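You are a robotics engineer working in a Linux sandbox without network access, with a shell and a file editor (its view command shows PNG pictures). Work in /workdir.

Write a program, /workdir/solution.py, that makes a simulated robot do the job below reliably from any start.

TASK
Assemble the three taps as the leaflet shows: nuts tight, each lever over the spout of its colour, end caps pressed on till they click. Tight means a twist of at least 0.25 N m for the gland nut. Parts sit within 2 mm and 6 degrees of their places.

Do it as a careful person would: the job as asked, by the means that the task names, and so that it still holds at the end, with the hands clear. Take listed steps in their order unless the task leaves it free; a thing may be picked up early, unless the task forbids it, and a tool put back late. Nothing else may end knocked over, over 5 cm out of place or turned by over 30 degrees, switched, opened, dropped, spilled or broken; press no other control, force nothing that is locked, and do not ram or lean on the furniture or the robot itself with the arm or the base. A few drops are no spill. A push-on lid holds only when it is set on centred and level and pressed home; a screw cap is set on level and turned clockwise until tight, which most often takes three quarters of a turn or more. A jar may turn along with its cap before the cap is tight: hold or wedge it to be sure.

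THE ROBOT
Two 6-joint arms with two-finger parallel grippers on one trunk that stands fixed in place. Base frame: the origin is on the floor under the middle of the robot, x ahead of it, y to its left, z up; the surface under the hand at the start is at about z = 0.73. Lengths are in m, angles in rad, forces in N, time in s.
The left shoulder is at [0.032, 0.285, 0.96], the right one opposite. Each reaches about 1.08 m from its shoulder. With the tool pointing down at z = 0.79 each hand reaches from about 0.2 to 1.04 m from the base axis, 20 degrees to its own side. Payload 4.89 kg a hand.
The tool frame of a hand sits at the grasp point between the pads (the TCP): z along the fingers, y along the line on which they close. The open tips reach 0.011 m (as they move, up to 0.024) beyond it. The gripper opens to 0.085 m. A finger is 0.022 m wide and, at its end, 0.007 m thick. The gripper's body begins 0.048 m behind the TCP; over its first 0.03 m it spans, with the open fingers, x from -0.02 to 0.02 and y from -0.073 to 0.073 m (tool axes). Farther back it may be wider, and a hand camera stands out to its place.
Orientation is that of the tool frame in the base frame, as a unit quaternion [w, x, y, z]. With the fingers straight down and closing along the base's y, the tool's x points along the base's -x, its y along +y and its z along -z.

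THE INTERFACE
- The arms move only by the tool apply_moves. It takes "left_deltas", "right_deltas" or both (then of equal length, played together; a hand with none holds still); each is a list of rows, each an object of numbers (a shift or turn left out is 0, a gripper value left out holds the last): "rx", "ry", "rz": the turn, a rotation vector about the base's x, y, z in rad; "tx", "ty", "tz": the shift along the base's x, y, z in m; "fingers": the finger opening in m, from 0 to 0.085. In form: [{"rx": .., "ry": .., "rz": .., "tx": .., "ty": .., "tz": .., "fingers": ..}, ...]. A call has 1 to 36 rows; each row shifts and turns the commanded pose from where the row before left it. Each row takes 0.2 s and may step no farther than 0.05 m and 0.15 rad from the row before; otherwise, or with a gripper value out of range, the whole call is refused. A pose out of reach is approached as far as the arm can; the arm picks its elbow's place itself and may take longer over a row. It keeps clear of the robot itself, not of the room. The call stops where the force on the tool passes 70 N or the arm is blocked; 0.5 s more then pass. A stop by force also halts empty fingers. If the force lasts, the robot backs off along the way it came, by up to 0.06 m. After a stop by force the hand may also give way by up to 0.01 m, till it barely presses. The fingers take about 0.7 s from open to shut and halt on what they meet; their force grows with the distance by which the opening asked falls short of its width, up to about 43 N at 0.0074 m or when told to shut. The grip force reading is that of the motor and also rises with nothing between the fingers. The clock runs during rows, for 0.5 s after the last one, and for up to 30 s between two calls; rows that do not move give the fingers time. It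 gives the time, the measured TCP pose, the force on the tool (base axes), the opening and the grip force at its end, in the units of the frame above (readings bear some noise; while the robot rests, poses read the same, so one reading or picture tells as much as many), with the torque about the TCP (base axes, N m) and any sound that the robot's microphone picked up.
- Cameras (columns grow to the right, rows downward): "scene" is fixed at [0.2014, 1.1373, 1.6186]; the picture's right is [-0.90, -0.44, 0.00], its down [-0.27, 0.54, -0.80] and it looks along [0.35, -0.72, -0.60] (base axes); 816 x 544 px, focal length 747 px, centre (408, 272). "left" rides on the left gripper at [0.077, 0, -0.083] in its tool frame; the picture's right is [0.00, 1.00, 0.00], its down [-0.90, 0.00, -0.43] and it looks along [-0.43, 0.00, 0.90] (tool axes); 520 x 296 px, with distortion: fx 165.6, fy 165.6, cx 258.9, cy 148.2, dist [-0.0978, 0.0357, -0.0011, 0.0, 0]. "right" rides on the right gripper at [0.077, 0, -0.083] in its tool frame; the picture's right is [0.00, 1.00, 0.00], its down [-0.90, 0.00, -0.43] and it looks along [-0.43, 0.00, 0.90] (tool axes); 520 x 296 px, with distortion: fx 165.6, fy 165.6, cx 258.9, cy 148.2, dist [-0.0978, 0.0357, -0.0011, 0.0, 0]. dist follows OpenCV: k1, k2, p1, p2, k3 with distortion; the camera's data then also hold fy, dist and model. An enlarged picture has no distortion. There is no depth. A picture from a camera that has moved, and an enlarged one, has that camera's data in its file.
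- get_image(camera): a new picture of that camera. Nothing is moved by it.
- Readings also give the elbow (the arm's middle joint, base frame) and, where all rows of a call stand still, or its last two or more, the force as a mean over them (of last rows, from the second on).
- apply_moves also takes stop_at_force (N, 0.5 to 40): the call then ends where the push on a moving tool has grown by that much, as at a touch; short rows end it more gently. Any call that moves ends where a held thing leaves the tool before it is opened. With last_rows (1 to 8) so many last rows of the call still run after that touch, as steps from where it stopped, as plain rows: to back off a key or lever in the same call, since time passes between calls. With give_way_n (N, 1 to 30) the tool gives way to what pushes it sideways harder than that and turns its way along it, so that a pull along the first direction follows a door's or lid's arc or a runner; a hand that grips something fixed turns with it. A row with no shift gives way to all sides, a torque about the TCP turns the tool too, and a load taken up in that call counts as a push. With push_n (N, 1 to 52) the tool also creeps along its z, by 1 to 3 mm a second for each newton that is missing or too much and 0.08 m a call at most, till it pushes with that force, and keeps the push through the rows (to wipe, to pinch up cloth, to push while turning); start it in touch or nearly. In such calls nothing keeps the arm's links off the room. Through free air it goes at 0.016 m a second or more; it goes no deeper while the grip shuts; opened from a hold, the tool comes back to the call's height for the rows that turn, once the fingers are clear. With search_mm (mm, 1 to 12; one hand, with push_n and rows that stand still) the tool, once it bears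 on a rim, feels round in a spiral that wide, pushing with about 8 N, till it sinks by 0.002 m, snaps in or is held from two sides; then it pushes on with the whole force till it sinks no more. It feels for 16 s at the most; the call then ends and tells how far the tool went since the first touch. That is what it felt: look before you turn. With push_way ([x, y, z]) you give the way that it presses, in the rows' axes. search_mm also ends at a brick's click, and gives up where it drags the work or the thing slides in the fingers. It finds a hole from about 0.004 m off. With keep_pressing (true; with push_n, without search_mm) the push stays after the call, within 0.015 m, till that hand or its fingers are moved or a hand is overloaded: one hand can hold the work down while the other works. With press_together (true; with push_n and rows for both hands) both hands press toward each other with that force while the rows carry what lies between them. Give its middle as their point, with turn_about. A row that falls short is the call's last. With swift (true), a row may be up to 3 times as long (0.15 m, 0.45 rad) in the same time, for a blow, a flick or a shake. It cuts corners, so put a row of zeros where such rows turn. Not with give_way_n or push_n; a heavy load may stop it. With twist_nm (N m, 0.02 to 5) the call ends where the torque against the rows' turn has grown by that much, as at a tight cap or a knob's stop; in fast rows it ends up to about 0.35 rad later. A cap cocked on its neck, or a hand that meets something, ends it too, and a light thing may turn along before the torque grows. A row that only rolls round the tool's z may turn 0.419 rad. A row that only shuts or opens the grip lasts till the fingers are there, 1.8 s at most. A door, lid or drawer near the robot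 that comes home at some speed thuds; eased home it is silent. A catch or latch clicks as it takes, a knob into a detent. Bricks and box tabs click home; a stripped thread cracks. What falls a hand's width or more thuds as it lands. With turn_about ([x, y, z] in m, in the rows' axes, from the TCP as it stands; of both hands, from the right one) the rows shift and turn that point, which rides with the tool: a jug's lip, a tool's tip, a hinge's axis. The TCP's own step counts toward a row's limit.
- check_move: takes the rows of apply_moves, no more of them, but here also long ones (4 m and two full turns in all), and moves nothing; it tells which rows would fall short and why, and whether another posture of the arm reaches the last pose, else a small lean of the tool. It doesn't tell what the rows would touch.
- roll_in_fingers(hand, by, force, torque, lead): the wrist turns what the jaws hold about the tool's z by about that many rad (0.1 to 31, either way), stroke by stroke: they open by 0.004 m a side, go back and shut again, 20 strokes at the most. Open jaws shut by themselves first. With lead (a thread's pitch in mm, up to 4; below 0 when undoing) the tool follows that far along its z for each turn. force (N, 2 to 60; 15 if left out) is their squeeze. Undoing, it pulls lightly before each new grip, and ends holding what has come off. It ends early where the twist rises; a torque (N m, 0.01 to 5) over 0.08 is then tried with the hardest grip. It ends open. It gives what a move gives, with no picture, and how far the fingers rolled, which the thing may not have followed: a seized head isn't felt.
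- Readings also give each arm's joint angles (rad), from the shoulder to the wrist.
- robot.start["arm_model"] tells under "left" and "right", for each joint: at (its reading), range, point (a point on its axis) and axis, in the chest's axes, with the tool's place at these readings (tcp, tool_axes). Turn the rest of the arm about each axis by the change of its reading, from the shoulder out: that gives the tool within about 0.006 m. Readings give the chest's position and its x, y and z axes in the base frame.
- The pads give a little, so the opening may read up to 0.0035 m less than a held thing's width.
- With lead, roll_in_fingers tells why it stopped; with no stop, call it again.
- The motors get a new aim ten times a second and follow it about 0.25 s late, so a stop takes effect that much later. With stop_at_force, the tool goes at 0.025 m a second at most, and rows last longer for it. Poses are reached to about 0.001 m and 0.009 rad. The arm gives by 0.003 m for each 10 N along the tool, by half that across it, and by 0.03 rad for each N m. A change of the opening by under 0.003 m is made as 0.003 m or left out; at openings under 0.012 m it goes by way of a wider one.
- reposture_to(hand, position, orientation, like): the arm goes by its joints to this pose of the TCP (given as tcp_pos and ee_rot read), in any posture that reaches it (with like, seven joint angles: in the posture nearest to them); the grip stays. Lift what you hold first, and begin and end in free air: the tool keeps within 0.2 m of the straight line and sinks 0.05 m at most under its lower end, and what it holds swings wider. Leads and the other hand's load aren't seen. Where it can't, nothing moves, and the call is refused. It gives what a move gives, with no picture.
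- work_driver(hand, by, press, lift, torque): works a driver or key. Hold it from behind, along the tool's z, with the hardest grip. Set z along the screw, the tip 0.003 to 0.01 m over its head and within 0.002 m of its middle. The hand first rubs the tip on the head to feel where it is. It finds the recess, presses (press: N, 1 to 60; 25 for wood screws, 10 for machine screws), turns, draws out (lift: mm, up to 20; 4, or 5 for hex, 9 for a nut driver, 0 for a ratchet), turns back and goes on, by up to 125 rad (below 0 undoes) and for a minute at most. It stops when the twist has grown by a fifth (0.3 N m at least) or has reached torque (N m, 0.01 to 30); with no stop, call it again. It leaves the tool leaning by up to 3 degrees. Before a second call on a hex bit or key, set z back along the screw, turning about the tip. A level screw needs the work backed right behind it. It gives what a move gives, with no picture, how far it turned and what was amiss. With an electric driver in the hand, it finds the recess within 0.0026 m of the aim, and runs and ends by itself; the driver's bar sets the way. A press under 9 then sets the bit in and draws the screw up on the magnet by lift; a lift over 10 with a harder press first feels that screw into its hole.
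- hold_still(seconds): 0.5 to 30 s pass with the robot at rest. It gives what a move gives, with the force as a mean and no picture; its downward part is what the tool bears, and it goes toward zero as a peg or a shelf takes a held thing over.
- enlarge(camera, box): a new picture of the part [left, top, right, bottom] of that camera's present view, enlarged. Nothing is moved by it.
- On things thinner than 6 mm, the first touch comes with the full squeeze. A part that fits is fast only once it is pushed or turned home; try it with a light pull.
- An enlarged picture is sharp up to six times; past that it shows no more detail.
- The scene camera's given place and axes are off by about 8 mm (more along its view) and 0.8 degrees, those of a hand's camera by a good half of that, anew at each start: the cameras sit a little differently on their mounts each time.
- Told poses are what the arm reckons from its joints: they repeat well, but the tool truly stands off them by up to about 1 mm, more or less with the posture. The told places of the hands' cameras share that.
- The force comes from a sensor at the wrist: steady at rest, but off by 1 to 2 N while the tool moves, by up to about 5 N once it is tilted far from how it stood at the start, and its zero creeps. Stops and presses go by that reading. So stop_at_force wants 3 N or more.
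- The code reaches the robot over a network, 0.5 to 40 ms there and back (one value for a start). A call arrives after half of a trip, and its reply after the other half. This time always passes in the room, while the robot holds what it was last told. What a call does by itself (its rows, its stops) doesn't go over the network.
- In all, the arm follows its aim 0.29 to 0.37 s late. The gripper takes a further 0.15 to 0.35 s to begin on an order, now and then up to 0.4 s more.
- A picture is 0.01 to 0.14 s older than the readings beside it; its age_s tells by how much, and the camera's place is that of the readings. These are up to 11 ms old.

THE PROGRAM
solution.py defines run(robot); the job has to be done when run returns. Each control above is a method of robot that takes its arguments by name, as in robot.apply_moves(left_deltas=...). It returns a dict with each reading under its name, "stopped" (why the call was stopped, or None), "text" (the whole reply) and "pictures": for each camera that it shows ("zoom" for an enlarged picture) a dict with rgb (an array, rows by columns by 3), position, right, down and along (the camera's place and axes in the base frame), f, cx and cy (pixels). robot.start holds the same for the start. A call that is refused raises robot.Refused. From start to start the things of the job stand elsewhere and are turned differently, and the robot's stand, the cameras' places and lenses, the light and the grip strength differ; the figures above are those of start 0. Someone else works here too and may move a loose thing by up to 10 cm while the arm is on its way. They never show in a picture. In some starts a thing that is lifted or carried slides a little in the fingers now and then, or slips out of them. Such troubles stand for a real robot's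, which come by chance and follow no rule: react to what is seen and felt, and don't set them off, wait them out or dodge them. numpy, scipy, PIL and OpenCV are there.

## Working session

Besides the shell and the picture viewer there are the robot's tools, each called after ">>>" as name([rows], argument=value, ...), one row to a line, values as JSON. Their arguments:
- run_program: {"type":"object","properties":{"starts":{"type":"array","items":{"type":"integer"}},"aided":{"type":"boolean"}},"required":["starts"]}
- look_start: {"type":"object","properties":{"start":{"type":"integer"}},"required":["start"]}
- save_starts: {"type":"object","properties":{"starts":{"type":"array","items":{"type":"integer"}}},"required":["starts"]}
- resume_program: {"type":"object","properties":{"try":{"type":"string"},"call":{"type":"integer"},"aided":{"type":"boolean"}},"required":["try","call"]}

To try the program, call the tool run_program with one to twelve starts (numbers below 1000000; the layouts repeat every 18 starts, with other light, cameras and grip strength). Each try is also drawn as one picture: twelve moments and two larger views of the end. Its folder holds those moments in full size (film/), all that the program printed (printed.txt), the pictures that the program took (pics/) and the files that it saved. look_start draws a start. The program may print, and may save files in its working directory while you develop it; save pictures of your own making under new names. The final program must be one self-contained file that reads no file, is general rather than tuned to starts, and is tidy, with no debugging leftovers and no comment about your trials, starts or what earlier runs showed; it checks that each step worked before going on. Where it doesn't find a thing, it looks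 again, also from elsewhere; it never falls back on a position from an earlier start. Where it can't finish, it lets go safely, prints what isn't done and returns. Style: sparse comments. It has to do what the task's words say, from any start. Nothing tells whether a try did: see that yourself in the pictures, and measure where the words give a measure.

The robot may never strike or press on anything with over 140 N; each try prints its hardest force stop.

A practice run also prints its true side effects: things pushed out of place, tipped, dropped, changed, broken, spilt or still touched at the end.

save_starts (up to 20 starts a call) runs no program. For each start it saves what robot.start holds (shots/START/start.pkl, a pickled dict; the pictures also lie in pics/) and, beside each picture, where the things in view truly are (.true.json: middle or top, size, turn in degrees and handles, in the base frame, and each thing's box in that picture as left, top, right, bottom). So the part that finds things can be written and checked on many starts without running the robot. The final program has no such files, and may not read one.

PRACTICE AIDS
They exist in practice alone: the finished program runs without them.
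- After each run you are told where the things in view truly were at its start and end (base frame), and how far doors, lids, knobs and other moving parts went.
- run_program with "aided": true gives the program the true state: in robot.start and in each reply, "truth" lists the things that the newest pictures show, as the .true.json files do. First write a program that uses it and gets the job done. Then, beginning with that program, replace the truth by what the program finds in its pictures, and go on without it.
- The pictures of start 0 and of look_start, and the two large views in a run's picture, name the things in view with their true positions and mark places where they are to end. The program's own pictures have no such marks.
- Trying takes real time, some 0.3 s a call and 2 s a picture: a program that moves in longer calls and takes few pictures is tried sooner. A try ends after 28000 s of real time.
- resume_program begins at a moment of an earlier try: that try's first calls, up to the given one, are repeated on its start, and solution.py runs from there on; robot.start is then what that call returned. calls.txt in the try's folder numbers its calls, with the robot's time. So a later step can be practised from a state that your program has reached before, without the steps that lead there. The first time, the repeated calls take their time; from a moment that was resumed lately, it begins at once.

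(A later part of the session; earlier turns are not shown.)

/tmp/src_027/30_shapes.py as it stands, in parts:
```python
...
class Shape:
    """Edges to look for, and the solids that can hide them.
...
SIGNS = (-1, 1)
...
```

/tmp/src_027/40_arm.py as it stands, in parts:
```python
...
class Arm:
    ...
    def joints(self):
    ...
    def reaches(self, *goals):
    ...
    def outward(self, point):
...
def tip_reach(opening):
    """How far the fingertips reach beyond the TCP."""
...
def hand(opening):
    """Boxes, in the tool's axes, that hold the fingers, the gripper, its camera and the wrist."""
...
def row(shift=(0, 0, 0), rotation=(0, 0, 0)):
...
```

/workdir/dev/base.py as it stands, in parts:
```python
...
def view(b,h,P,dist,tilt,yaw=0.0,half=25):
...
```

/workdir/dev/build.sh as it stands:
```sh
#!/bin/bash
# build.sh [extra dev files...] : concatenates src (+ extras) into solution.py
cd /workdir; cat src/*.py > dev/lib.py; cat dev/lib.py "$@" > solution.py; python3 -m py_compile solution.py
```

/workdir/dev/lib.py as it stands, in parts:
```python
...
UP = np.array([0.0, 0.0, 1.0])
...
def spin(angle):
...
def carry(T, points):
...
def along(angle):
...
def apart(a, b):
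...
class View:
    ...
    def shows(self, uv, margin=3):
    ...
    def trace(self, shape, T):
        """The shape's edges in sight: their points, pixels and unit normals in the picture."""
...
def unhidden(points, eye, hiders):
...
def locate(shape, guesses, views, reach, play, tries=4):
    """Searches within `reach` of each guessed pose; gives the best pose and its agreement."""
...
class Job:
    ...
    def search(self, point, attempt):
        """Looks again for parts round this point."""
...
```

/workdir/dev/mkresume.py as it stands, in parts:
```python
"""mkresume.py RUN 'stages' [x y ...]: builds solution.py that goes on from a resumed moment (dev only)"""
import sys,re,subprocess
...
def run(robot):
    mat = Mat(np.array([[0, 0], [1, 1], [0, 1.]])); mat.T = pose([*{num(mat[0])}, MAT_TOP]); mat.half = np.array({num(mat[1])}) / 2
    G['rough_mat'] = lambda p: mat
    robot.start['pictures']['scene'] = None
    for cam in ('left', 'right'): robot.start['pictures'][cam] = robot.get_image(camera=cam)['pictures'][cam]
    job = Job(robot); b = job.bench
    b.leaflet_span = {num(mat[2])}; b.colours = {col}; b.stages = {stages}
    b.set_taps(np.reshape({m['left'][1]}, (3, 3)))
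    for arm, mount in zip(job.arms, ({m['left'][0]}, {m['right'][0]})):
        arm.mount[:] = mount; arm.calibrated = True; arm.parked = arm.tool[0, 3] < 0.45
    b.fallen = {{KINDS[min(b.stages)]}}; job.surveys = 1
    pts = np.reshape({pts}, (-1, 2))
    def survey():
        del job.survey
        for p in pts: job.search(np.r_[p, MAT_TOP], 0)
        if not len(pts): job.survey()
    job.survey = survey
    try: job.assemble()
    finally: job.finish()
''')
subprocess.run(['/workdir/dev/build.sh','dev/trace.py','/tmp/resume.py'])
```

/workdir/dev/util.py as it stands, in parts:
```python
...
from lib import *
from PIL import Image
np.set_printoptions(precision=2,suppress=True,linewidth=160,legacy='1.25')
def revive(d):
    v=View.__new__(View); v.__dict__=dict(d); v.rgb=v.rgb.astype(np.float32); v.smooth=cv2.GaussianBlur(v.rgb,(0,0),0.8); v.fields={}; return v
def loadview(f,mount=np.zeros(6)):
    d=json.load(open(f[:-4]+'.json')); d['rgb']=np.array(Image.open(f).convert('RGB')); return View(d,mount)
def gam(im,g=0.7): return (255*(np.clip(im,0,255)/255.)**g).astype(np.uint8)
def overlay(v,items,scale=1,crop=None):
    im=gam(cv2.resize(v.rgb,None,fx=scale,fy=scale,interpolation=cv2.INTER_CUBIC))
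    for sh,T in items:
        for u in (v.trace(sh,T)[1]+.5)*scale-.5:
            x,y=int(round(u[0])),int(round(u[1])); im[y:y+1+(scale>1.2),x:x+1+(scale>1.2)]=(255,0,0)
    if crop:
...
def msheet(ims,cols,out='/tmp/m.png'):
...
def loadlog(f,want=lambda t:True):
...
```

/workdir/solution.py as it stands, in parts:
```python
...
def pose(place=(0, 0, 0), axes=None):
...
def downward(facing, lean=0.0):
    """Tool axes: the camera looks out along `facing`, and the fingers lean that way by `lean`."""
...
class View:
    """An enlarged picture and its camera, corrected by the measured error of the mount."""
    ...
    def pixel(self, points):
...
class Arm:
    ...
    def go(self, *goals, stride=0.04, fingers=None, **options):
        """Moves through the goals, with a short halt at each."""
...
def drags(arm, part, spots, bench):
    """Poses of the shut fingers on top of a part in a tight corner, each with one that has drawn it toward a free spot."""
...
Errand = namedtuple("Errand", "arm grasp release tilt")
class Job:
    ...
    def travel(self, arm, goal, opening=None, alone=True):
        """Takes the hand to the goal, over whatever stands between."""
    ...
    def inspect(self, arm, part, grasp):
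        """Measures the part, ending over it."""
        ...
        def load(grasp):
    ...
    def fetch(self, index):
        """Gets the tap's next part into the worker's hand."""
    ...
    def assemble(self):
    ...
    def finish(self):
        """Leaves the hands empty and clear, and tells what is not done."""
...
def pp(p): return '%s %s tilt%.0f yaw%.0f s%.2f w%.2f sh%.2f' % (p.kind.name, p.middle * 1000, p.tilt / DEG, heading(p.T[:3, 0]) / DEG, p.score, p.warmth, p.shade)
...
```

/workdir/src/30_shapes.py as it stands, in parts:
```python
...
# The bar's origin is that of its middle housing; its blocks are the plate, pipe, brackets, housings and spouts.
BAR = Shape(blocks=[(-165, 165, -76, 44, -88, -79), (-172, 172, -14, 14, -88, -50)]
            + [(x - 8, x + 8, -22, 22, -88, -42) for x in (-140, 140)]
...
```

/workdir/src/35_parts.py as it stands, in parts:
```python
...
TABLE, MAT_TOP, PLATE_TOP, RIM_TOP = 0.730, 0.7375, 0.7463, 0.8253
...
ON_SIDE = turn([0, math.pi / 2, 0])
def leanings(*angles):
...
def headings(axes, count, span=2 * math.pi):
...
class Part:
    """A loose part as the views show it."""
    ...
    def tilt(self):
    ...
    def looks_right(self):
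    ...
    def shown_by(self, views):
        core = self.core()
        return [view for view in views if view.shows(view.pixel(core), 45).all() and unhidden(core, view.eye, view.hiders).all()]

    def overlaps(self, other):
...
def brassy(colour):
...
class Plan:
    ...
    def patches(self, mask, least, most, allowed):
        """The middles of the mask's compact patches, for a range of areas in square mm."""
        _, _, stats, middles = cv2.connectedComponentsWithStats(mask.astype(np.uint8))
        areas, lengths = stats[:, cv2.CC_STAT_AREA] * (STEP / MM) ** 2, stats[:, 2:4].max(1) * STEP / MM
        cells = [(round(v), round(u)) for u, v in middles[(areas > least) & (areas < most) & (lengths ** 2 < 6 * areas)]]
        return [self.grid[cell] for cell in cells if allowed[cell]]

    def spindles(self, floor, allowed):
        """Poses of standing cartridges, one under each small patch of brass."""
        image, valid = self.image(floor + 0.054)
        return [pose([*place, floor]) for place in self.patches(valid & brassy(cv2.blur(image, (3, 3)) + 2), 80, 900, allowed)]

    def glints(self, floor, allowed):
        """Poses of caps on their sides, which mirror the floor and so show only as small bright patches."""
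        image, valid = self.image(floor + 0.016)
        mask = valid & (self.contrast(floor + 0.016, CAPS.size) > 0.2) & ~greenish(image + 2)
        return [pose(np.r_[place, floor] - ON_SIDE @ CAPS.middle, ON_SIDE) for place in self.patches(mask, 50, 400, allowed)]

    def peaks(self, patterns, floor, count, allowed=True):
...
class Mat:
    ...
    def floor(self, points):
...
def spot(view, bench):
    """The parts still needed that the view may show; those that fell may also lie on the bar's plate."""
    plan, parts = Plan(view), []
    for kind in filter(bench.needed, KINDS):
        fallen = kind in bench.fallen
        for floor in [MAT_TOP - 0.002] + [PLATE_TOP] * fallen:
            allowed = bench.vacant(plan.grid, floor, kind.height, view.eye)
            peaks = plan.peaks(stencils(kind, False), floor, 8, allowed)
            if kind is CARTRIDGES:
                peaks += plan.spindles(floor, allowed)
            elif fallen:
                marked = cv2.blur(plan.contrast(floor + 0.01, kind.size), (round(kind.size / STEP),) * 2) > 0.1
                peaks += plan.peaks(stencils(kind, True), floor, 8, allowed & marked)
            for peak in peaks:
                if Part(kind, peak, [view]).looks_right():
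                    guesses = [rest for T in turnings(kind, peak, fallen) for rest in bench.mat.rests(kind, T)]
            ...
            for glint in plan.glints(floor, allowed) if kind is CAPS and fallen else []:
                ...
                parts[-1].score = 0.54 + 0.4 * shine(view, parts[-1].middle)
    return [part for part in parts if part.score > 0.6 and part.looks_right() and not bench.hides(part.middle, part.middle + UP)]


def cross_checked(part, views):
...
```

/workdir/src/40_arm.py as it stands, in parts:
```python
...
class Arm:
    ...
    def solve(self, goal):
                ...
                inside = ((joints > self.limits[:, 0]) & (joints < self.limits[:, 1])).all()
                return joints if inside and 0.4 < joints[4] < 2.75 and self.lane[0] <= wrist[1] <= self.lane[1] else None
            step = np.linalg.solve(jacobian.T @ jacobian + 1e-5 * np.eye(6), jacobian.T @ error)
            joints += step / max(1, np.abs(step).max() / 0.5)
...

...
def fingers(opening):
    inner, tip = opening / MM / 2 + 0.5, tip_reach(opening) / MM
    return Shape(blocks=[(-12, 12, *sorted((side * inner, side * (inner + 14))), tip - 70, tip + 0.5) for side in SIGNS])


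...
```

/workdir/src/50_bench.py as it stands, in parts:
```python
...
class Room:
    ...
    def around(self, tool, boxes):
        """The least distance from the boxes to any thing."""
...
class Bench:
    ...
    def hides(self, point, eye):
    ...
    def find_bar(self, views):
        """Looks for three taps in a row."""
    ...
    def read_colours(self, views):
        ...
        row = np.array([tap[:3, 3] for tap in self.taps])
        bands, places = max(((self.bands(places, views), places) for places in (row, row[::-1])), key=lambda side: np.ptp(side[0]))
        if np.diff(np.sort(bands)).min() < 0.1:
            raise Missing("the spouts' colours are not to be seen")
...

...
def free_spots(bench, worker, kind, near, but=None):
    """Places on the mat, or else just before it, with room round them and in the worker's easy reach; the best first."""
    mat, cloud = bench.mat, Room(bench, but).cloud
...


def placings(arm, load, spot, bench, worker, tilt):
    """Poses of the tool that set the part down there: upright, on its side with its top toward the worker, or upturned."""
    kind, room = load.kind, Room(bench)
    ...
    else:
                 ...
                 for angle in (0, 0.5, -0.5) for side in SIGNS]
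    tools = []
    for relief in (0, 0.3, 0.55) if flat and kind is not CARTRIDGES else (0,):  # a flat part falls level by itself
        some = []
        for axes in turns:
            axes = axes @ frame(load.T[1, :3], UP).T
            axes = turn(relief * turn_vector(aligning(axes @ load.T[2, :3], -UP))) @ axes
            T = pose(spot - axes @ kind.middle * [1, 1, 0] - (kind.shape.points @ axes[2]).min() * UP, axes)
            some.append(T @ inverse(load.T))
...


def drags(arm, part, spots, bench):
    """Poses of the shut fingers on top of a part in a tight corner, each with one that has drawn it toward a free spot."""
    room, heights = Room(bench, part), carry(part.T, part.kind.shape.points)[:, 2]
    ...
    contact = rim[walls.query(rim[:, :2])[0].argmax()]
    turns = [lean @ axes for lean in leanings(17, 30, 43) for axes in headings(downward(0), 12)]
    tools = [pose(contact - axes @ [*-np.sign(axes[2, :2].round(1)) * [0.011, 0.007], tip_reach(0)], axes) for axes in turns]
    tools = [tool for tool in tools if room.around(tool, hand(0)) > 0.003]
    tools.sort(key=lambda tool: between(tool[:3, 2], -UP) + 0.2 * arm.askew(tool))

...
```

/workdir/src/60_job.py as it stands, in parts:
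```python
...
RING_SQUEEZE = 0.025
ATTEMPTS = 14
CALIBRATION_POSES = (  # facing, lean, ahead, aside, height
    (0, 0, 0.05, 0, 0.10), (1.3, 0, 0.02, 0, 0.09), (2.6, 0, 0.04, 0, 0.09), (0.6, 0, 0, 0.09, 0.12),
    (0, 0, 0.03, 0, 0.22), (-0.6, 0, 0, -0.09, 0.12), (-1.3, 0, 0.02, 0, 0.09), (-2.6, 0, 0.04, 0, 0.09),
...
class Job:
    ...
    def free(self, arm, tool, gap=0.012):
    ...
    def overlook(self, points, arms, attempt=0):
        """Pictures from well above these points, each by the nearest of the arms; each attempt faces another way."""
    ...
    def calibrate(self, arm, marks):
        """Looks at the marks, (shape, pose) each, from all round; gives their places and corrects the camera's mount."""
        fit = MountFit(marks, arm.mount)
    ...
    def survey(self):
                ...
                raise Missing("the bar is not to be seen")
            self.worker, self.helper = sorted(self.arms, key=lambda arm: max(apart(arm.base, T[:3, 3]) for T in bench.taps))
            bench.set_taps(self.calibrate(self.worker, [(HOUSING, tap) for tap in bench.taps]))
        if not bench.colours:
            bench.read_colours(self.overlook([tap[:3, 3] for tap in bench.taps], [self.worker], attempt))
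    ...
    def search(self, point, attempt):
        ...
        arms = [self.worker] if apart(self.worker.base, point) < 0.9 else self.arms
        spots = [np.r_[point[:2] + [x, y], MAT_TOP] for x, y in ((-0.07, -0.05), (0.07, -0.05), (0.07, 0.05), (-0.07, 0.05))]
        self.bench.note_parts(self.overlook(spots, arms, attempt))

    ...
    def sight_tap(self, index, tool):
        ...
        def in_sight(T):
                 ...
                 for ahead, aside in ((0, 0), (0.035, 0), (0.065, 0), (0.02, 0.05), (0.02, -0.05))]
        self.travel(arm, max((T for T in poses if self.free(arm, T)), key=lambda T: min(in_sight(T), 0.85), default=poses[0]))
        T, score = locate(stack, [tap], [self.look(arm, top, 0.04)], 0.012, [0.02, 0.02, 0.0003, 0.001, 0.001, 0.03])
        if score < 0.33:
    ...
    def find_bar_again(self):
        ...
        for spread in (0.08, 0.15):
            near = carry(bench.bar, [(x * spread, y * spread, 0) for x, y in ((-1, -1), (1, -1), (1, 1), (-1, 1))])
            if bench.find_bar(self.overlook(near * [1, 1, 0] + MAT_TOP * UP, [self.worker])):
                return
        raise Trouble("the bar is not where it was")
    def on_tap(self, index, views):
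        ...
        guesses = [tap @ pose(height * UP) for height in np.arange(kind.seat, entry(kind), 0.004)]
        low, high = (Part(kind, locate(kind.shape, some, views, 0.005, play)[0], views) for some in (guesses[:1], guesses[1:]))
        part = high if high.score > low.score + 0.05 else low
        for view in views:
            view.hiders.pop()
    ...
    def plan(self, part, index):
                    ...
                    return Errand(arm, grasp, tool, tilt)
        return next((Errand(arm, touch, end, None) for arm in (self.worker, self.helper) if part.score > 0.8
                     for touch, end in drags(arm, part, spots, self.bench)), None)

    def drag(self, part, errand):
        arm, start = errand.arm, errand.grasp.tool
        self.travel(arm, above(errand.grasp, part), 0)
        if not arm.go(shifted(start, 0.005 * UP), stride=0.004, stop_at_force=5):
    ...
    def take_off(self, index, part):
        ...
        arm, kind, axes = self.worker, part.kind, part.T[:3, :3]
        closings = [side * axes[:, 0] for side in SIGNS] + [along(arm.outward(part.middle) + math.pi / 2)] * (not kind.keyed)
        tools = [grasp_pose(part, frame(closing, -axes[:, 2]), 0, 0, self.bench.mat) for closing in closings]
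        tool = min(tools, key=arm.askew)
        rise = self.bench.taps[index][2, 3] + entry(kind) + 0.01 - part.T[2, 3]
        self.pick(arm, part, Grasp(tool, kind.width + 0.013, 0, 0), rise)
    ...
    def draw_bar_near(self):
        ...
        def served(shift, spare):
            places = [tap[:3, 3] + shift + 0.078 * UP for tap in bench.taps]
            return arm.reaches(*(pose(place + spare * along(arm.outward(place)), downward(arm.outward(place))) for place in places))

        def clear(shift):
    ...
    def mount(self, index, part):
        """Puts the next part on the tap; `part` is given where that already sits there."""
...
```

View /tmp/m.png

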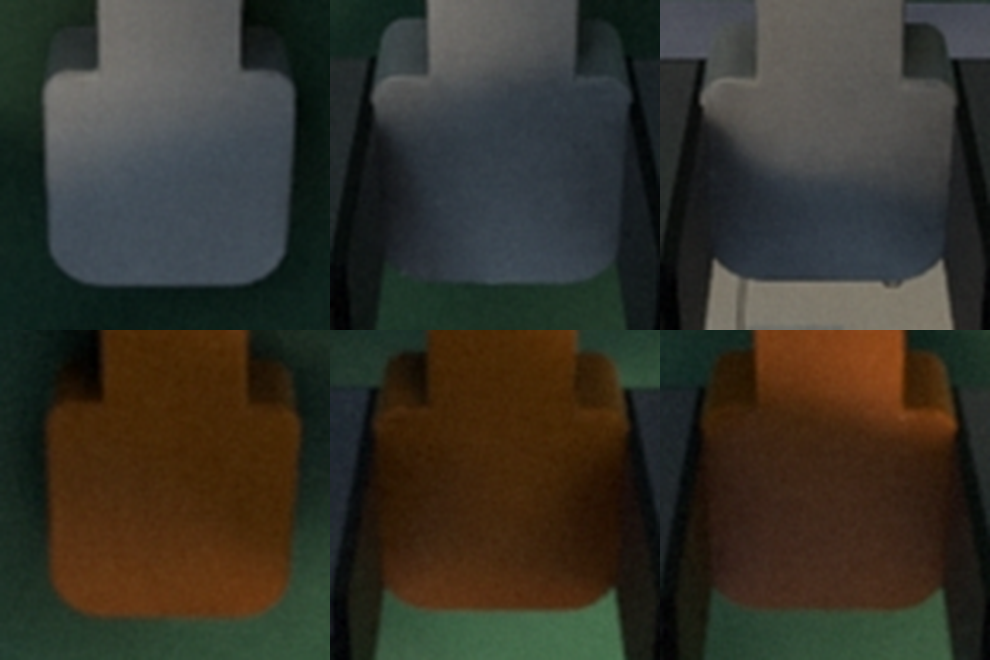

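```bash
cd /workdir && python3 dev/mkresume.py 027_start219 '[4,4,3]' 0.701 -0.105 && python3 - <<'EOF'
s=open('solution.py').read()
s=s.replace('''    try: job.assemble()
    finally: job.finish()
''','''    from PIL import Image
    b.fallen = set()
    job.survey(); job.fetch(0)
    arm = job.worker
    job.travel(arm, pose([0.55, 0.25, 1.02], downward(math.pi / 2)))
    for k, lean in enumerate((1.0, 1.5, 1.9)):
        print(arm.go(pose([0.55, 0.33, 1.05], downward(math.pi / 2, lean)), stride=0.01), arm.tool)
        p = robot.get_image(camera='scene')['pictures']['scene']
        u, v = View(p, np.zeros(6)).pixel((arm.tool @ arm.load.T)[:3, 3])
        z = robot.enlarge(camera='scene', box=[int(u - 66), int(v - 44), int(u + 66), int(v + 44)])['pictures']['zoom']
        Image.fromarray(z['rgb']).save(f'under{k}.png')
''')
open('solution.py','w').write(s)
EOF
```

```text
(no output)
```

>>> resume_program(try="027_start219", call=480)

```text
start 219: the program ran to its end; ended at 1285 s after 31 calls; force stops 0; side effects: tap lever0 is still touched; picture: runs/030_start219/film.png
truly, at the start (base frame, m): tap bar middle [0.725, 0.19, 0.782], turned -90.0 degrees; tap cartridge middle [0.846, 0.389, 0.774], turned -114.0 degrees; sealing ring middle [0.852, 0.295, 0.742], turned -88.0 degrees; chrome collar middle [0.827, -0.006, 0.743], turned -14.0 degrees; white lever middle [0.701, -0.105, 0.745], turned -90.0 degrees; tap cartridge middle [0.84, 0.456, 0.774], turned -147.0 degrees; sealing ring middle [0.749, 0.412, 0.742], turned -20.0 degrees; chrome collar middle [0.717, -0.269, 0.743], turned 1.0 degrees; orange lever middle [0.741, -0.198, 0.745], turned -30.0 degrees; tap cartridge middle [0.784, 0.727, 0.742], turned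 -15.0 degrees; sealing ring middle [0.687, 0.589, 0.742], turned -147.0 degrees; chrome collar middle [0.808, -0.263, 0.743], turned 140.0 degrees; blue lever middle [0.851, 0.184, 0.745], turned 124.0 degrees; gland nut middle [0.506, 0.085, 0.74], turned -142.0 degrees; end cap middle [0.628, 0.007, 0.743], turned 93.0 degrees; gland nut middle [0.512, 0.31, 0.745], turned 16.0 degrees
truly, at the end (base frame, m): tap bar middle [0.725, 0.19, 0.782], turned -90.0 degrees; tap cartridge middle [0.74, 0.191, 0.836], turned -91.0 degrees; chrome collar middle [0.74, 0.285, 0.843], turned 1.0 degrees; white lever middle [0.531, 0.348, 1.045], turned 1.0 degrees; tap cartridge middle [0.74, 0.285, 0.836], turned -94.0 degrees; chrome collar middle [0.698, 0.12, 0.755], turned -90.0 degrees; orange lever middle [0.741, -0.198, 0.745], turned -30.0 degrees; tap cartridge middle [0.74, 0.095, 0.836], turned -93.0 degrees; chrome collar middle [0.741, 0.19, 0.843], turned 174.0 degrees; blue lever middle [0.851, 0.184, 0.745], turned 124.0 degrees; gland nut middle [0.74, 0.19, 0.828], turned -175.0 degrees; end cap middle [0.628, 0.007, 0.743], turned 93.0 degrees; gland nut middle [0.74, 0.095, 0.828], turned -25.0 degrees; end cap middle [0.59, -0.134, 0.743], turned -77.0 degrees; gland nut middle [0.74, 0.285, 0.828], turned -33.0 degrees; end cap middle [0.611, -0.228, 0.743], turned 140.0 degrees
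None [[-0.  -1.  -0.   0.6]
 [-0.5 -0.   0.8  0.3]
 [-0.8  0.  -0.5  1.1]
 [ 0.   0.   0.   1. ]]
None [[-0.  -1.   0.   0.6]
 [-0.1  0.   1.   0.3]
 [-1.  -0.  -0.1  1.1]
 [ 0.   0.   0.   1. ]]
None [[-1.  -0.3  0.   0.6]
 [ 0.  -0.   1.   0.3]
 [-0.3  1.   0.   1.1]
 [ 0.   0.   0.   1. ]]
```

```bash
cd /workdir && python3 -c "
from PIL import Image
ims=[Image.open(f'runs/030_start219/under{k}.png').resize((600,400)) for k in range(3)]
S=Image.new('RGB',(1200,800))
for k,i in enumerate(ims): S.paste(i,(k%2*600,k//2*400))
S.save('/tmp/m.png')"
```

```text
(no output)
```

View /tmp/m.png

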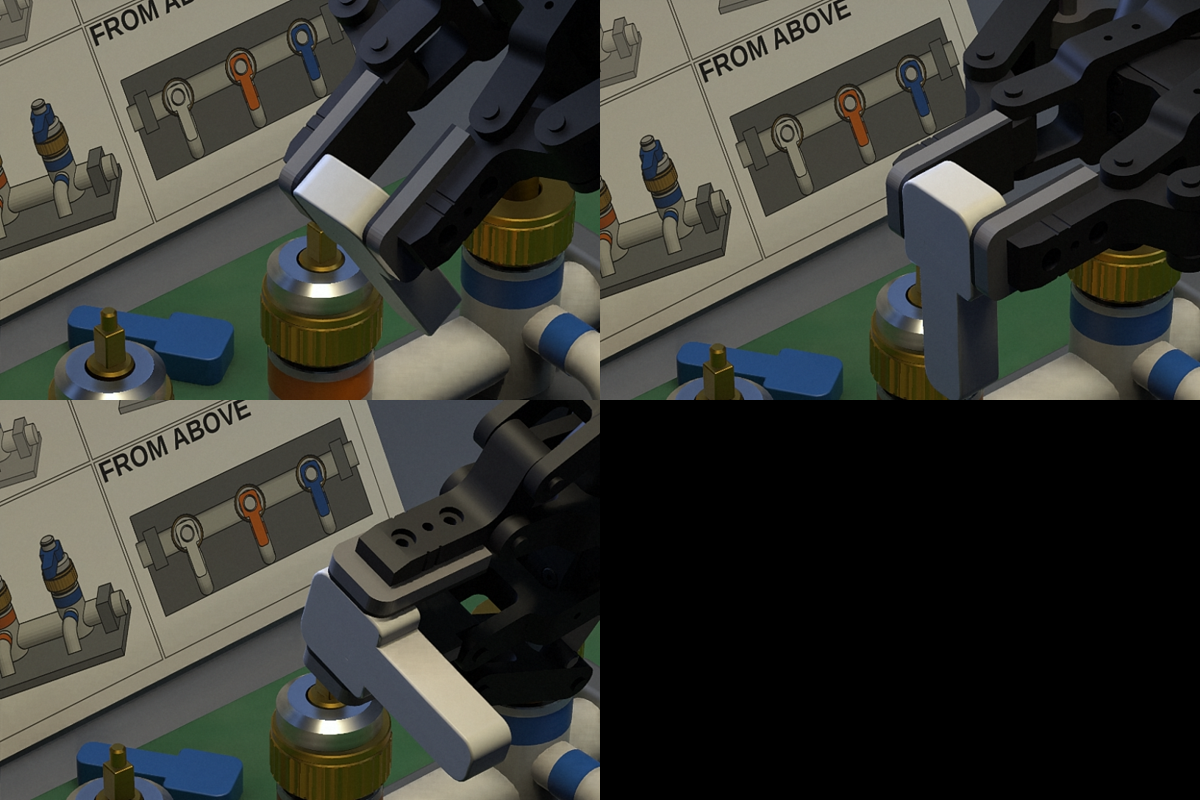

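```bash
cd /workdir && grep -H "  measured" runs/0[12]*/trace.txt | grep -v FAIL | python3 -c "
import sys,re
H={'sealing ring':3.9,'gland nut':9.9,'collar':5.5,'lever':6.8,'end cap':5.4}
for l in sys.stdin:
    m=re.search(r'runs/(\S+?)/trace.*measured (.*?) \[(.*?)\] tilt(\d+)',l)
    k=m[2]; p=[float(x) for x in m[3].split()]; t=int(m[4])
    if k in H and (t<4 or t>176) and p[2]-H[k]>741: print(m[1],k,p,t,round(p[2]-H[k],1))
" | head -30; ls dev; grep -n "0.7463\|7463" -r dev/*.py | head -5
```

```text
027_start219 collar [698.6, 118.1, 755.5] 180 750.0
028_start219 collar [699.2, 118.3, 755.0] 180 749.5
029_start219 collar [698.9, 118.4, 755.5] 180 750.0
base.py
brief.py
build.sh
exp_twist.py
fake.py
fits.py
lib.py
meas.py
mkresume.py
mont.py
old_calibrate.py
show.py
sum.py
surv.py
trace.py
util.py
dev/lib.py:462:TABLE, MAT_TOP, PLATE_TOP, RIM_TOP = 0.730, 0.7375, 0.7463, 0.8253
```

```bash
cd /workdir && cat > /tmp/t5.py <<'EOF'
import sys,re; sys.path.insert(0,'/workdir/dev')
from util import *
L=loadlog('/workdir/runs/029_start219/log.pkl',lambda t:'measure collar' in t)
bar=pose([0.7408,0.1883,RIM_TOP],spin(-math.pi/2))
ims=[]
for t,s,T,vs in L[:7]:
  for v in vs[:1]:
    im=gam(v.rgb).copy()
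    for z,c in ((0.7463,(255,0,0)),(0.7497,(0,0,255)),(MAT_TOP,(255,255,0))):
        P=carry(bar,[(x,-.076,z-RIM_TOP) for x in np.arange(-.16,.16,.002)])
        for u in v.pixel(P):
            if v.shows(u): im[int(u[1]):int(u[1])+2,int(u[0]):int(u[0])+2]=c
    ims.append(im)
msheet(ims[:6],2)
EOF
python3 /tmp/t5.py
```

```text
(no output)
```

View /tmp/m.png

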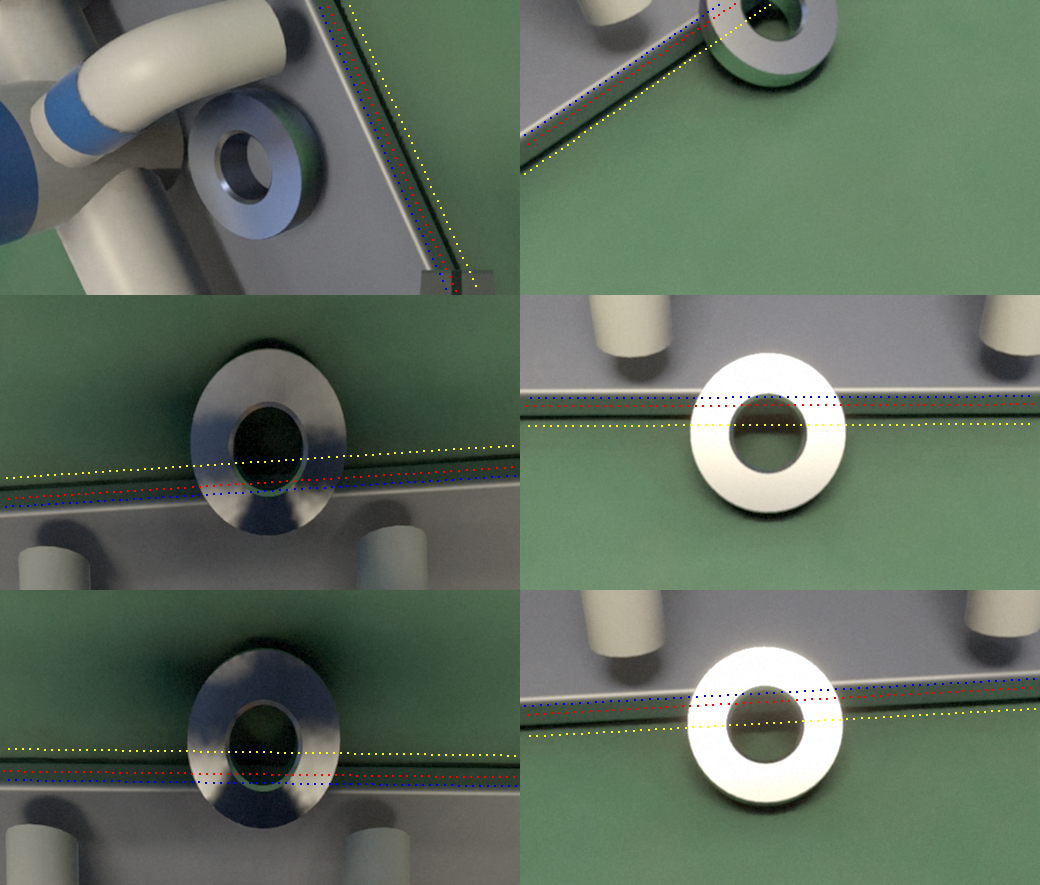

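```bash
cd /workdir && python3 - <<'EOF'
def sub(p,*pairs):
    s=open(p).read()
    for a,b in pairs:
        assert s.count(a)==1,(p,a,s.count(a)); s=s.replace(a,b)
    open(p,'w').write(s)
sub('src/30_shapes.py',("(-165, 165, -76, 44, -88, -79)","(-165, 165, -75, 44, -88, -75.6)"))
sub('src/35_parts.py',("0.7463","0.7497"),
('''        return [view for view in views if view.shows(view.pixel(core), 45).all() and unhidden(core, view.eye, view.hiders).all()]''',
'''        return [view for view in views
                if view.shows(view.pixel(core), 45).all() and unhidden(core, view.eye, view.hiders).all()]'''),
('''        cells = [(round(v), round(u)) for u, v in middles[(areas > least) & (areas < most) & (lengths ** 2 < 6 * areas)]]
''','''        fitting = (areas > least) & (areas < most) & (lengths ** 2 < 6 * areas)
        cells = [(round(v), round(u)) for u, v in middles[fitting]]
'''),
('''        return [pose([*place, floor]) for place in self.patches(valid & brassy(cv2.blur(image, (3, 3)) + 2), 80, 900, allowed)]
''','''        mask = valid & brassy(cv2.blur(image, (3, 3)) + 2)
        return [pose([*place, floor]) for place in self.patches(mask, 80, 900, allowed)]
'''),
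('''        return [pose(np.r_[place, floor] - ON_SIDE @ CAPS.middle, ON_SIDE) for place in self.patches(mask, 50, 400, allowed)]
''','''        places = self.patches(mask, 50, 400, allowed)
        return [pose(np.r_[place, floor] - ON_SIDE @ CAPS.middle, ON_SIDE) for place in places]
'''),
('''    return [part for part in parts if part.score > 0.6 and part.looks_right() and not bench.hides(part.middle, part.middle + UP)]
''','''    return [part for part in parts
            if part.score > 0.6 and part.looks_right() and not bench.hides(part.middle, part.middle + UP)]
'''))
sub('src/40_arm.py',
('''                return joints if inside and 0.4 < joints[4] < 2.75 and self.lane[0] <= wrist[1] <= self.lane[1] else None
''','''                easy = 0.4 < joints[4] < 2.75 and self.lane[0] <= wrist[1] <= self.lane[1]
                return joints if inside and easy else None
'''),
('''    return Shape(blocks=[(-12, 12, *sorted((side * inner, side * (inner + 14))), tip - 70, tip + 0.5) for side in SIGNS])
''','''    return Shape(blocks=[(-12, 12, *span, tip - 70, tip + 0.5) for span in ((-inner - 14, -inner), (inner, inner + 14))])
'''))
sub('src/50_bench.py',
('''        bands, places = max(((self.bands(places, views), places) for places in (row, row[::-1])), key=lambda side: np.ptp(side[0]))
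''','''        sides = [(self.bands(places, views), places) for places in (row, row[::-1])]
        bands, places = max(sides, key=lambda side: np.ptp(side[0]))
'''),
('"""Places on the mat, or else just before it, with room round them and in the worker\'s easy reach; the best first."""',
 '"""Places on the mat or just before it, with room round them and in the worker\'s easy reach; the best first."""'),
('"""Poses of the tool that set the part down there: upright, on its side with its top toward the worker, or upturned."""',
 '"""Poses of the tool that set the part down there; if sideways, with its top toward the worker."""'),
('"""Poses of the shut fingers on top of a part in a tight corner, each with one that has drawn it toward a free spot."""',
 '"""Ways to draw a part out of a tight corner with the shut fingertips on its top: the touch and the last pose."""'),
('''    turns = [lean @ axes for lean in leanings(17, 30, 43) for axes in headings(downward(0), 12)]
    tools = [pose(contact - axes @ [*-np.sign(axes[2, :2].round(1)) * [0.011, 0.007], tip_reach(0)], axes) for axes in turns]
    tools = [tool for tool in tools if room.around(tool, hand(0)) > 0.003]
''','''    tools = []
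    for lean, axes in itertools.product(leanings(17, 30, 43), headings(downward(0), 12)):
        axes = lean @ axes
        lowest = np.r_[-np.sign(axes[2, :2].round(1)) * [0.011, 0.007], tip_reach(0)]
        tools.append(pose(contact - axes @ lowest, axes))
    tools = [tool for tool in tools if room.around(tool, hand(0)) > 0.003]
'''))
sub('src/60_job.py',
('"""Looks at the marks, (shape, pose) each, from all round; gives their places and corrects the camera\'s mount."""',
 '"""Corrects the camera\'s mount by marks, (shape, pose) each, seen from all round; gives their places."""'),
('''            self.worker, self.helper = sorted(self.arms, key=lambda arm: max(apart(arm.base, T[:3, 3]) for T in bench.taps))
''','''            self.worker, self.helper = sorted(
                self.arms, key=lambda arm: max(apart(arm.base, tap[:3, 3]) for tap in bench.taps))
'''),
('''        spots = [np.r_[point[:2] + [x, y], MAT_TOP] for x, y in ((-0.07, -0.05), (0.07, -0.05), (0.07, 0.05), (-0.07, 0.05))]
''','''        spots = [np.r_[point[:2] + corner * [0.07, 0.05], MAT_TOP] for corner in CORNERS]
'''),
('''            near = carry(bench.bar, [(x * spread, y * spread, 0) for x, y in ((-1, -1), (1, -1), (1, 1), (-1, 1))])
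            if bench.find_bar(self.overlook(near * [1, 1, 0] + MAT_TOP * UP, [self.worker])):
''','''            near = carry(bench.bar, [(*corner * spread, MAT_TOP - RIM_TOP) for corner in CORNERS])
            if bench.find_bar(self.overlook(near, [self.worker])):
'''),
("ATTEMPTS = 14\n","ATTEMPTS = 14\nCORNERS = np.array([(-1, -1), (1, -1), (1, 1), (-1, 1)])\n"),
('''        self.travel(arm, max((T for T in poses if self.free(arm, T)), key=lambda T: min(in_sight(T), 0.85), default=poses[0]))
''','''        clear = [T for T in poses if self.free(arm, T)]
        self.travel(arm, max(clear, key=lambda T: min(in_sight(T), 0.85), default=poses[0]))
'''),
('''        low, high = (Part(kind, locate(kind.shape, some, views, 0.005, play)[0], views) for some in (guesses[:1], guesses[1:]))
''','''        low, high = (Part(kind, locate(kind.shape, some, views, 0.005, play)[0], views)
                     for some in (guesses[:1], guesses[1:]))
'''),
('''        closings = [side * axes[:, 0] for side in SIGNS] + [along(arm.outward(part.middle) + math.pi / 2)] * (not kind.keyed)
''','''        closings = [side * axes[:, 0] for side in SIGNS]
        if not kind.keyed:
            closings.append(along(arm.outward(part.middle) + math.pi / 2))
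'''),
('''            return arm.reaches(*(pose(place + spare * along(arm.outward(place)), downward(arm.outward(place))) for place in places))
''','''            return all(arm.reaches(pose(place + spare * along(arm.outward(place)), downward(arm.outward(place))))
                       for place in places)
'''),
('''    def drag(self, part, errand):
''','''    def drag(self, part, errand):
        """Draws the part along under the shut fingertips."""
'''))
EOF
awk 'length>120{print FILENAME":"FNR": "$0}' src/*.py; dev/build.sh dev/trace.py; python3 /tmp/t.py | tail -19 | cut -c1-140
```

```text
src/40_arm.py:228:     return Shape(blocks=[(-12, 12, *span, tip - 70, tip + 0.5) for span in ((-inner - 14, -inner), (inner, inner + 14))])
[698.6 118.1 755.2] 180 7.1 ('left', 0, array([ 0.5 , -0.  , -0.87]), -90, array([-0.08,  0.07,  0.  ]), None)
[700.  140.  755.2] 180 9.3 ('left', 0, array([ 0.21,  0.21, -0.96]), -1, array([-0.1, -0. ,  0. ]), None)
[680.  140.  755.2] 180 9.4 ('left', 0.051, array([ 0.71, -0.  , -0.71]), 0, array([-0.07, -0.17, -0.01]), 1.5707963267948966)
[657.   140.   746.89] 164 2.4 ('right', 0.051, array([ 0.79, -0.  , -0.62]), 180, array([-0.06,  0.01,  0.  ]), 3.141592653589793)
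[657.   140.   749.71] 150 2.4 ('left', 0.051, array([-0.1 ,  0.  , -0.99]), 0, array([-0.07, -0.  , -0.  ]), 3.141592653589793)
[657.   140.   748.02] 16 0.7 ('left', 0.051, array([ 0.12,  0.  , -0.99]), 0, array([-0.07,  0.  , -0.  ]), 0)
[657.   140.   751.76] 30 2.8 ('left', 0.051, array([ 0.36,  0.  , -0.93]), 0, array([-0.07,  0.  , -0.  ]), 0)
[657.   157.   746.89] 164 2.2 ('right', 0.051, array([ 0.79, -0.  , -0.62]), 180, array([-0.06,  0.01,  0.  ]), 3.141592653589793)
[657.   157.   749.71] 150 1.8 ('left', 0.051, array([-0.1 ,  0.  , -0.99]), 0, array([-0.07, -0.  , -0.  ]), 3.141592653589793)
[657.   157.   748.02] 16 0.6 ('left', 0.051, array([ 0.12,  0.  , -0.99]), 0, array([-0.07,  0.  , -0.  ]), 0)
[657.   157.   751.76] 30 1.4 ('left', 0.051, array([ 0.36,  0.  , -0.93]), 0, array([-0.07,  0.  , -0.  ]), 0)
[657.   175.   746.89] 164 2.1 ('right', 0.051, array([ 0.79, -0.  , -0.62]), 180, array([-0.06,  0.02,  0.  ]), 3.141592653589793)
[657.   175.   749.71] 150 3.7 ('left', 0.051, array([-0.1 ,  0.  , -0.99]), 0, array([-0.07,  0.  , -0.  ]), 3.141592653589793)
[657.   175.   748.02] 16 1.2 ('left', 0.051, array([ 0.12,  0.  , -0.99]), 0, array([-0.07,  0.01, -0.  ]), 0)
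[657.   175.   751.76] 30 2.8 ('left', 0.051, array([ 0.36,  0.  , -0.93]), 0, array([-0.07,  0.01, -0.  ]), 0)
[657.   190.   746.89] 164 2.3 ('right', 0.051, array([ 0.79, -0.  , -0.62]), 180, array([-0.06,  0.02,  0.  ]), 3.141592653589793)
[657.   190.   749.71] 150 3.7 ('left', 0.051, array([-0.1 ,  0.  , -0.99]), 0, array([-0.07,  0.01, -0.  ]), 3.141592653589793)
[657.   190.   748.02] 16 1.3 ('left', 0.051, array([ 0.12,  0.  , -0.99]), 0, array([-0.07,  0.01, -0.  ]), 0)
[657.   190.   751.76] 30 2.9 ('left', 0.051, array([ 0.36,  0.  , -0.93]), 0, array([-0.07,  0.01, -0.  ]), 0)
```

```bash
cd /workdir && python3 - <<'EOF'
p='src/40_arm.py'; s=open(p).read()
s=s.replace('''    return Shape(blocks=[(-12, 12, *span, tip - 70, tip + 0.5) for span in ((-inner - 14, -inner), (inner, inner + 14))])
''','''    return Shape(blocks=[(-12, 12, y, y + 14, tip - 70, tip + 0.5) for y in (-inner - 14, inner)])
''')
open(p,'w').write(s)
EOF
python3 dev/mkresume.py 027_start219 '[4,4,3]' 0.66 -0.05 && python3 - <<'EOF'
s=open('solution.py').read()
s=s.replace('''    try: job.assemble()
    finally: job.finish()
''','''    b.fallen = set()
    job.survey()
    arm = job.worker
    for kind, near in ((LEVERS, (.701, -.105)), (CAPS, (.628, .007))):
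        part = min((p for p in b.parts if p.kind is kind), key=lambda p: apart(p.middle, near))
        spots = np.array([part.middle + [-.05, -.03, 0]] * 3)
        touch, end = next(drags(arm, part, spots, b))
        part = job.inspect(arm, part, touch)
        touch, end = next(drags(arm, part, spots, b))
        print(pp(part)); part = job.drag(part, Errand(arm, touch, end, None)); print(pp(part))
''')
open('solution.py','w').write(s)
EOF
```

```text
(no output)
```

>>> resume_program(try="027_start219", call=480)

```text
start 219: the program ran to its end; ended at 1294 s after 28 calls; force stops 0; side effects: none; picture: runs/031_start219/film.png
truly, at the start (base frame, m): tap bar middle [0.725, 0.19, 0.782], turned -90.0 degrees; tap cartridge middle [0.846, 0.389, 0.774], turned -114.0 degrees; sealing ring middle [0.852, 0.295, 0.742], turned -88.0 degrees; chrome collar middle [0.827, -0.006, 0.743], turned -14.0 degrees; white lever middle [0.701, -0.105, 0.745], turned -90.0 degrees; tap cartridge middle [0.84, 0.456, 0.774], turned -147.0 degrees; sealing ring middle [0.749, 0.412, 0.742], turned -20.0 degrees; chrome collar middle [0.717, -0.269, 0.743], turned 1.0 degrees; orange lever middle [0.741, -0.198, 0.745], turned -30.0 degrees; tap cartridge middle [0.784, 0.727, 0.742], turned -15.0 degrees; sealing ring middle [0.687, 0.589, 0.742], turned -147.0 degrees; chrome collar middle [0.808, -0.263, 0.743], turned 140.0 degrees; blue lever middle [0.851, 0.184, 0.745], turned 124.0 degrees; gland nut middle [0.506, 0.085, 0.74], turned -142.0 degrees; end cap middle [0.628, 0.007, 0.743], turned 93.0 degrees; gland nut middle [0.512, 0.31, 0.745], turned 16.0 degrees
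truly, at the end (base frame, m): tap bar middle [0.725, 0.19, 0.782], turned -90.0 degrees; tap cartridge middle [0.74, 0.191, 0.836], turned -91.0 degrees; chrome collar middle [0.74, 0.285, 0.843], turned 1.0 degrees; white lever middle [0.701, -0.108, 0.745], turned -95.0 degrees; tap cartridge middle [0.74, 0.285, 0.836], turned -94.0 degrees; chrome collar middle [0.698, 0.12, 0.755], turned -90.0 degrees; orange lever middle [0.741, -0.198, 0.745], turned -30.0 degrees; tap cartridge middle [0.74, 0.095, 0.836], turned -93.0 degrees; chrome collar middle [0.741, 0.19, 0.843], turned 174.0 degrees; blue lever middle [0.851, 0.184, 0.745], turned 124.0 degrees; gland nut middle [0.74, 0.19, 0.828], turned -175.0 degrees; end cap middle [0.627, 0.007, 0.743], turned 93.0 degrees; gland nut middle [0.74, 0.095, 0.828], turned -25.0 degrees; end cap middle [0.59, -0.134, 0.743], turned -77.0 degrees; gland nut middle [0.74, 0.285, 0.828], turned -33.0 degrees; end cap middle [0.611, -0.228, 0.743], turned 140.0 degrees
lever [ 701.4 -106.7  744.4] tilt0 yaw-90 s1.07 w-0.08 sh2.18
lever [ 652.8 -134.6  744. ] tilt0 yaw-90 s1.07 w-0.08 sh2.18
end cap [628.7   5.4 744.2] tilt0 yaw-0 s0.72 w-0.16 sh3.51
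end cap [580.2 -22.6 742.9] tilt0 yaw-0 s0.72 w-0.16 sh3.51
```

```bash
cd /workdir && python3 - <<'EOF'
def sub(p,*pairs):
    s=open(p).read()
    for a,b in pairs:
        assert s.count(a)==1,(p,a,s.count(a)); s=s.replace(a,b)
    open(p,'w').write(s)
sub('src/60_job.py',('''        return next((Errand(arm, touch, end, None) for arm in (self.worker, self.helper) if part.score > 0.8
                     for touch, end in drags(arm, part, spots, self.bench)), None)
''','''        if part.score > 0.78 and self.bench.mat.floor(part.middle) == PLATE_TOP:
            for arm in (self.worker, self.helper):
                for touch, end in drags(arm, part, spots, self.bench):
                    return Errand(arm, touch, end, None)
        return None
'''),('"""Draws the part along under the shut fingertips."""','"""Draws the part over the smooth plate, under the shut fingertips."""'))
EOF
dev/build.sh dev/trace.py; python3 /tmp/t.py | sed -n 9,11p | cut -c1-140
```

```text
[698.6 118.1 755.2] 180 10.7 ('left', 0, array([ 0.5 , -0.  , -0.87]), -90, array([-0.08,  0.07,  0.  ]), None)
[700.  140.  755.2] 180 9.9 ('left', 0, array([ 0.21,  0.21, -0.96]), -1, array([-0.1, -0. ,  0. ]), None)
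[680.  140.  755.2] 180 6.6 ('left', 0.051, array([ 0.71, -0.  , -0.71]), 0, array([-0.07, -0.17, -0.01]), 1.5707963267948966)
```

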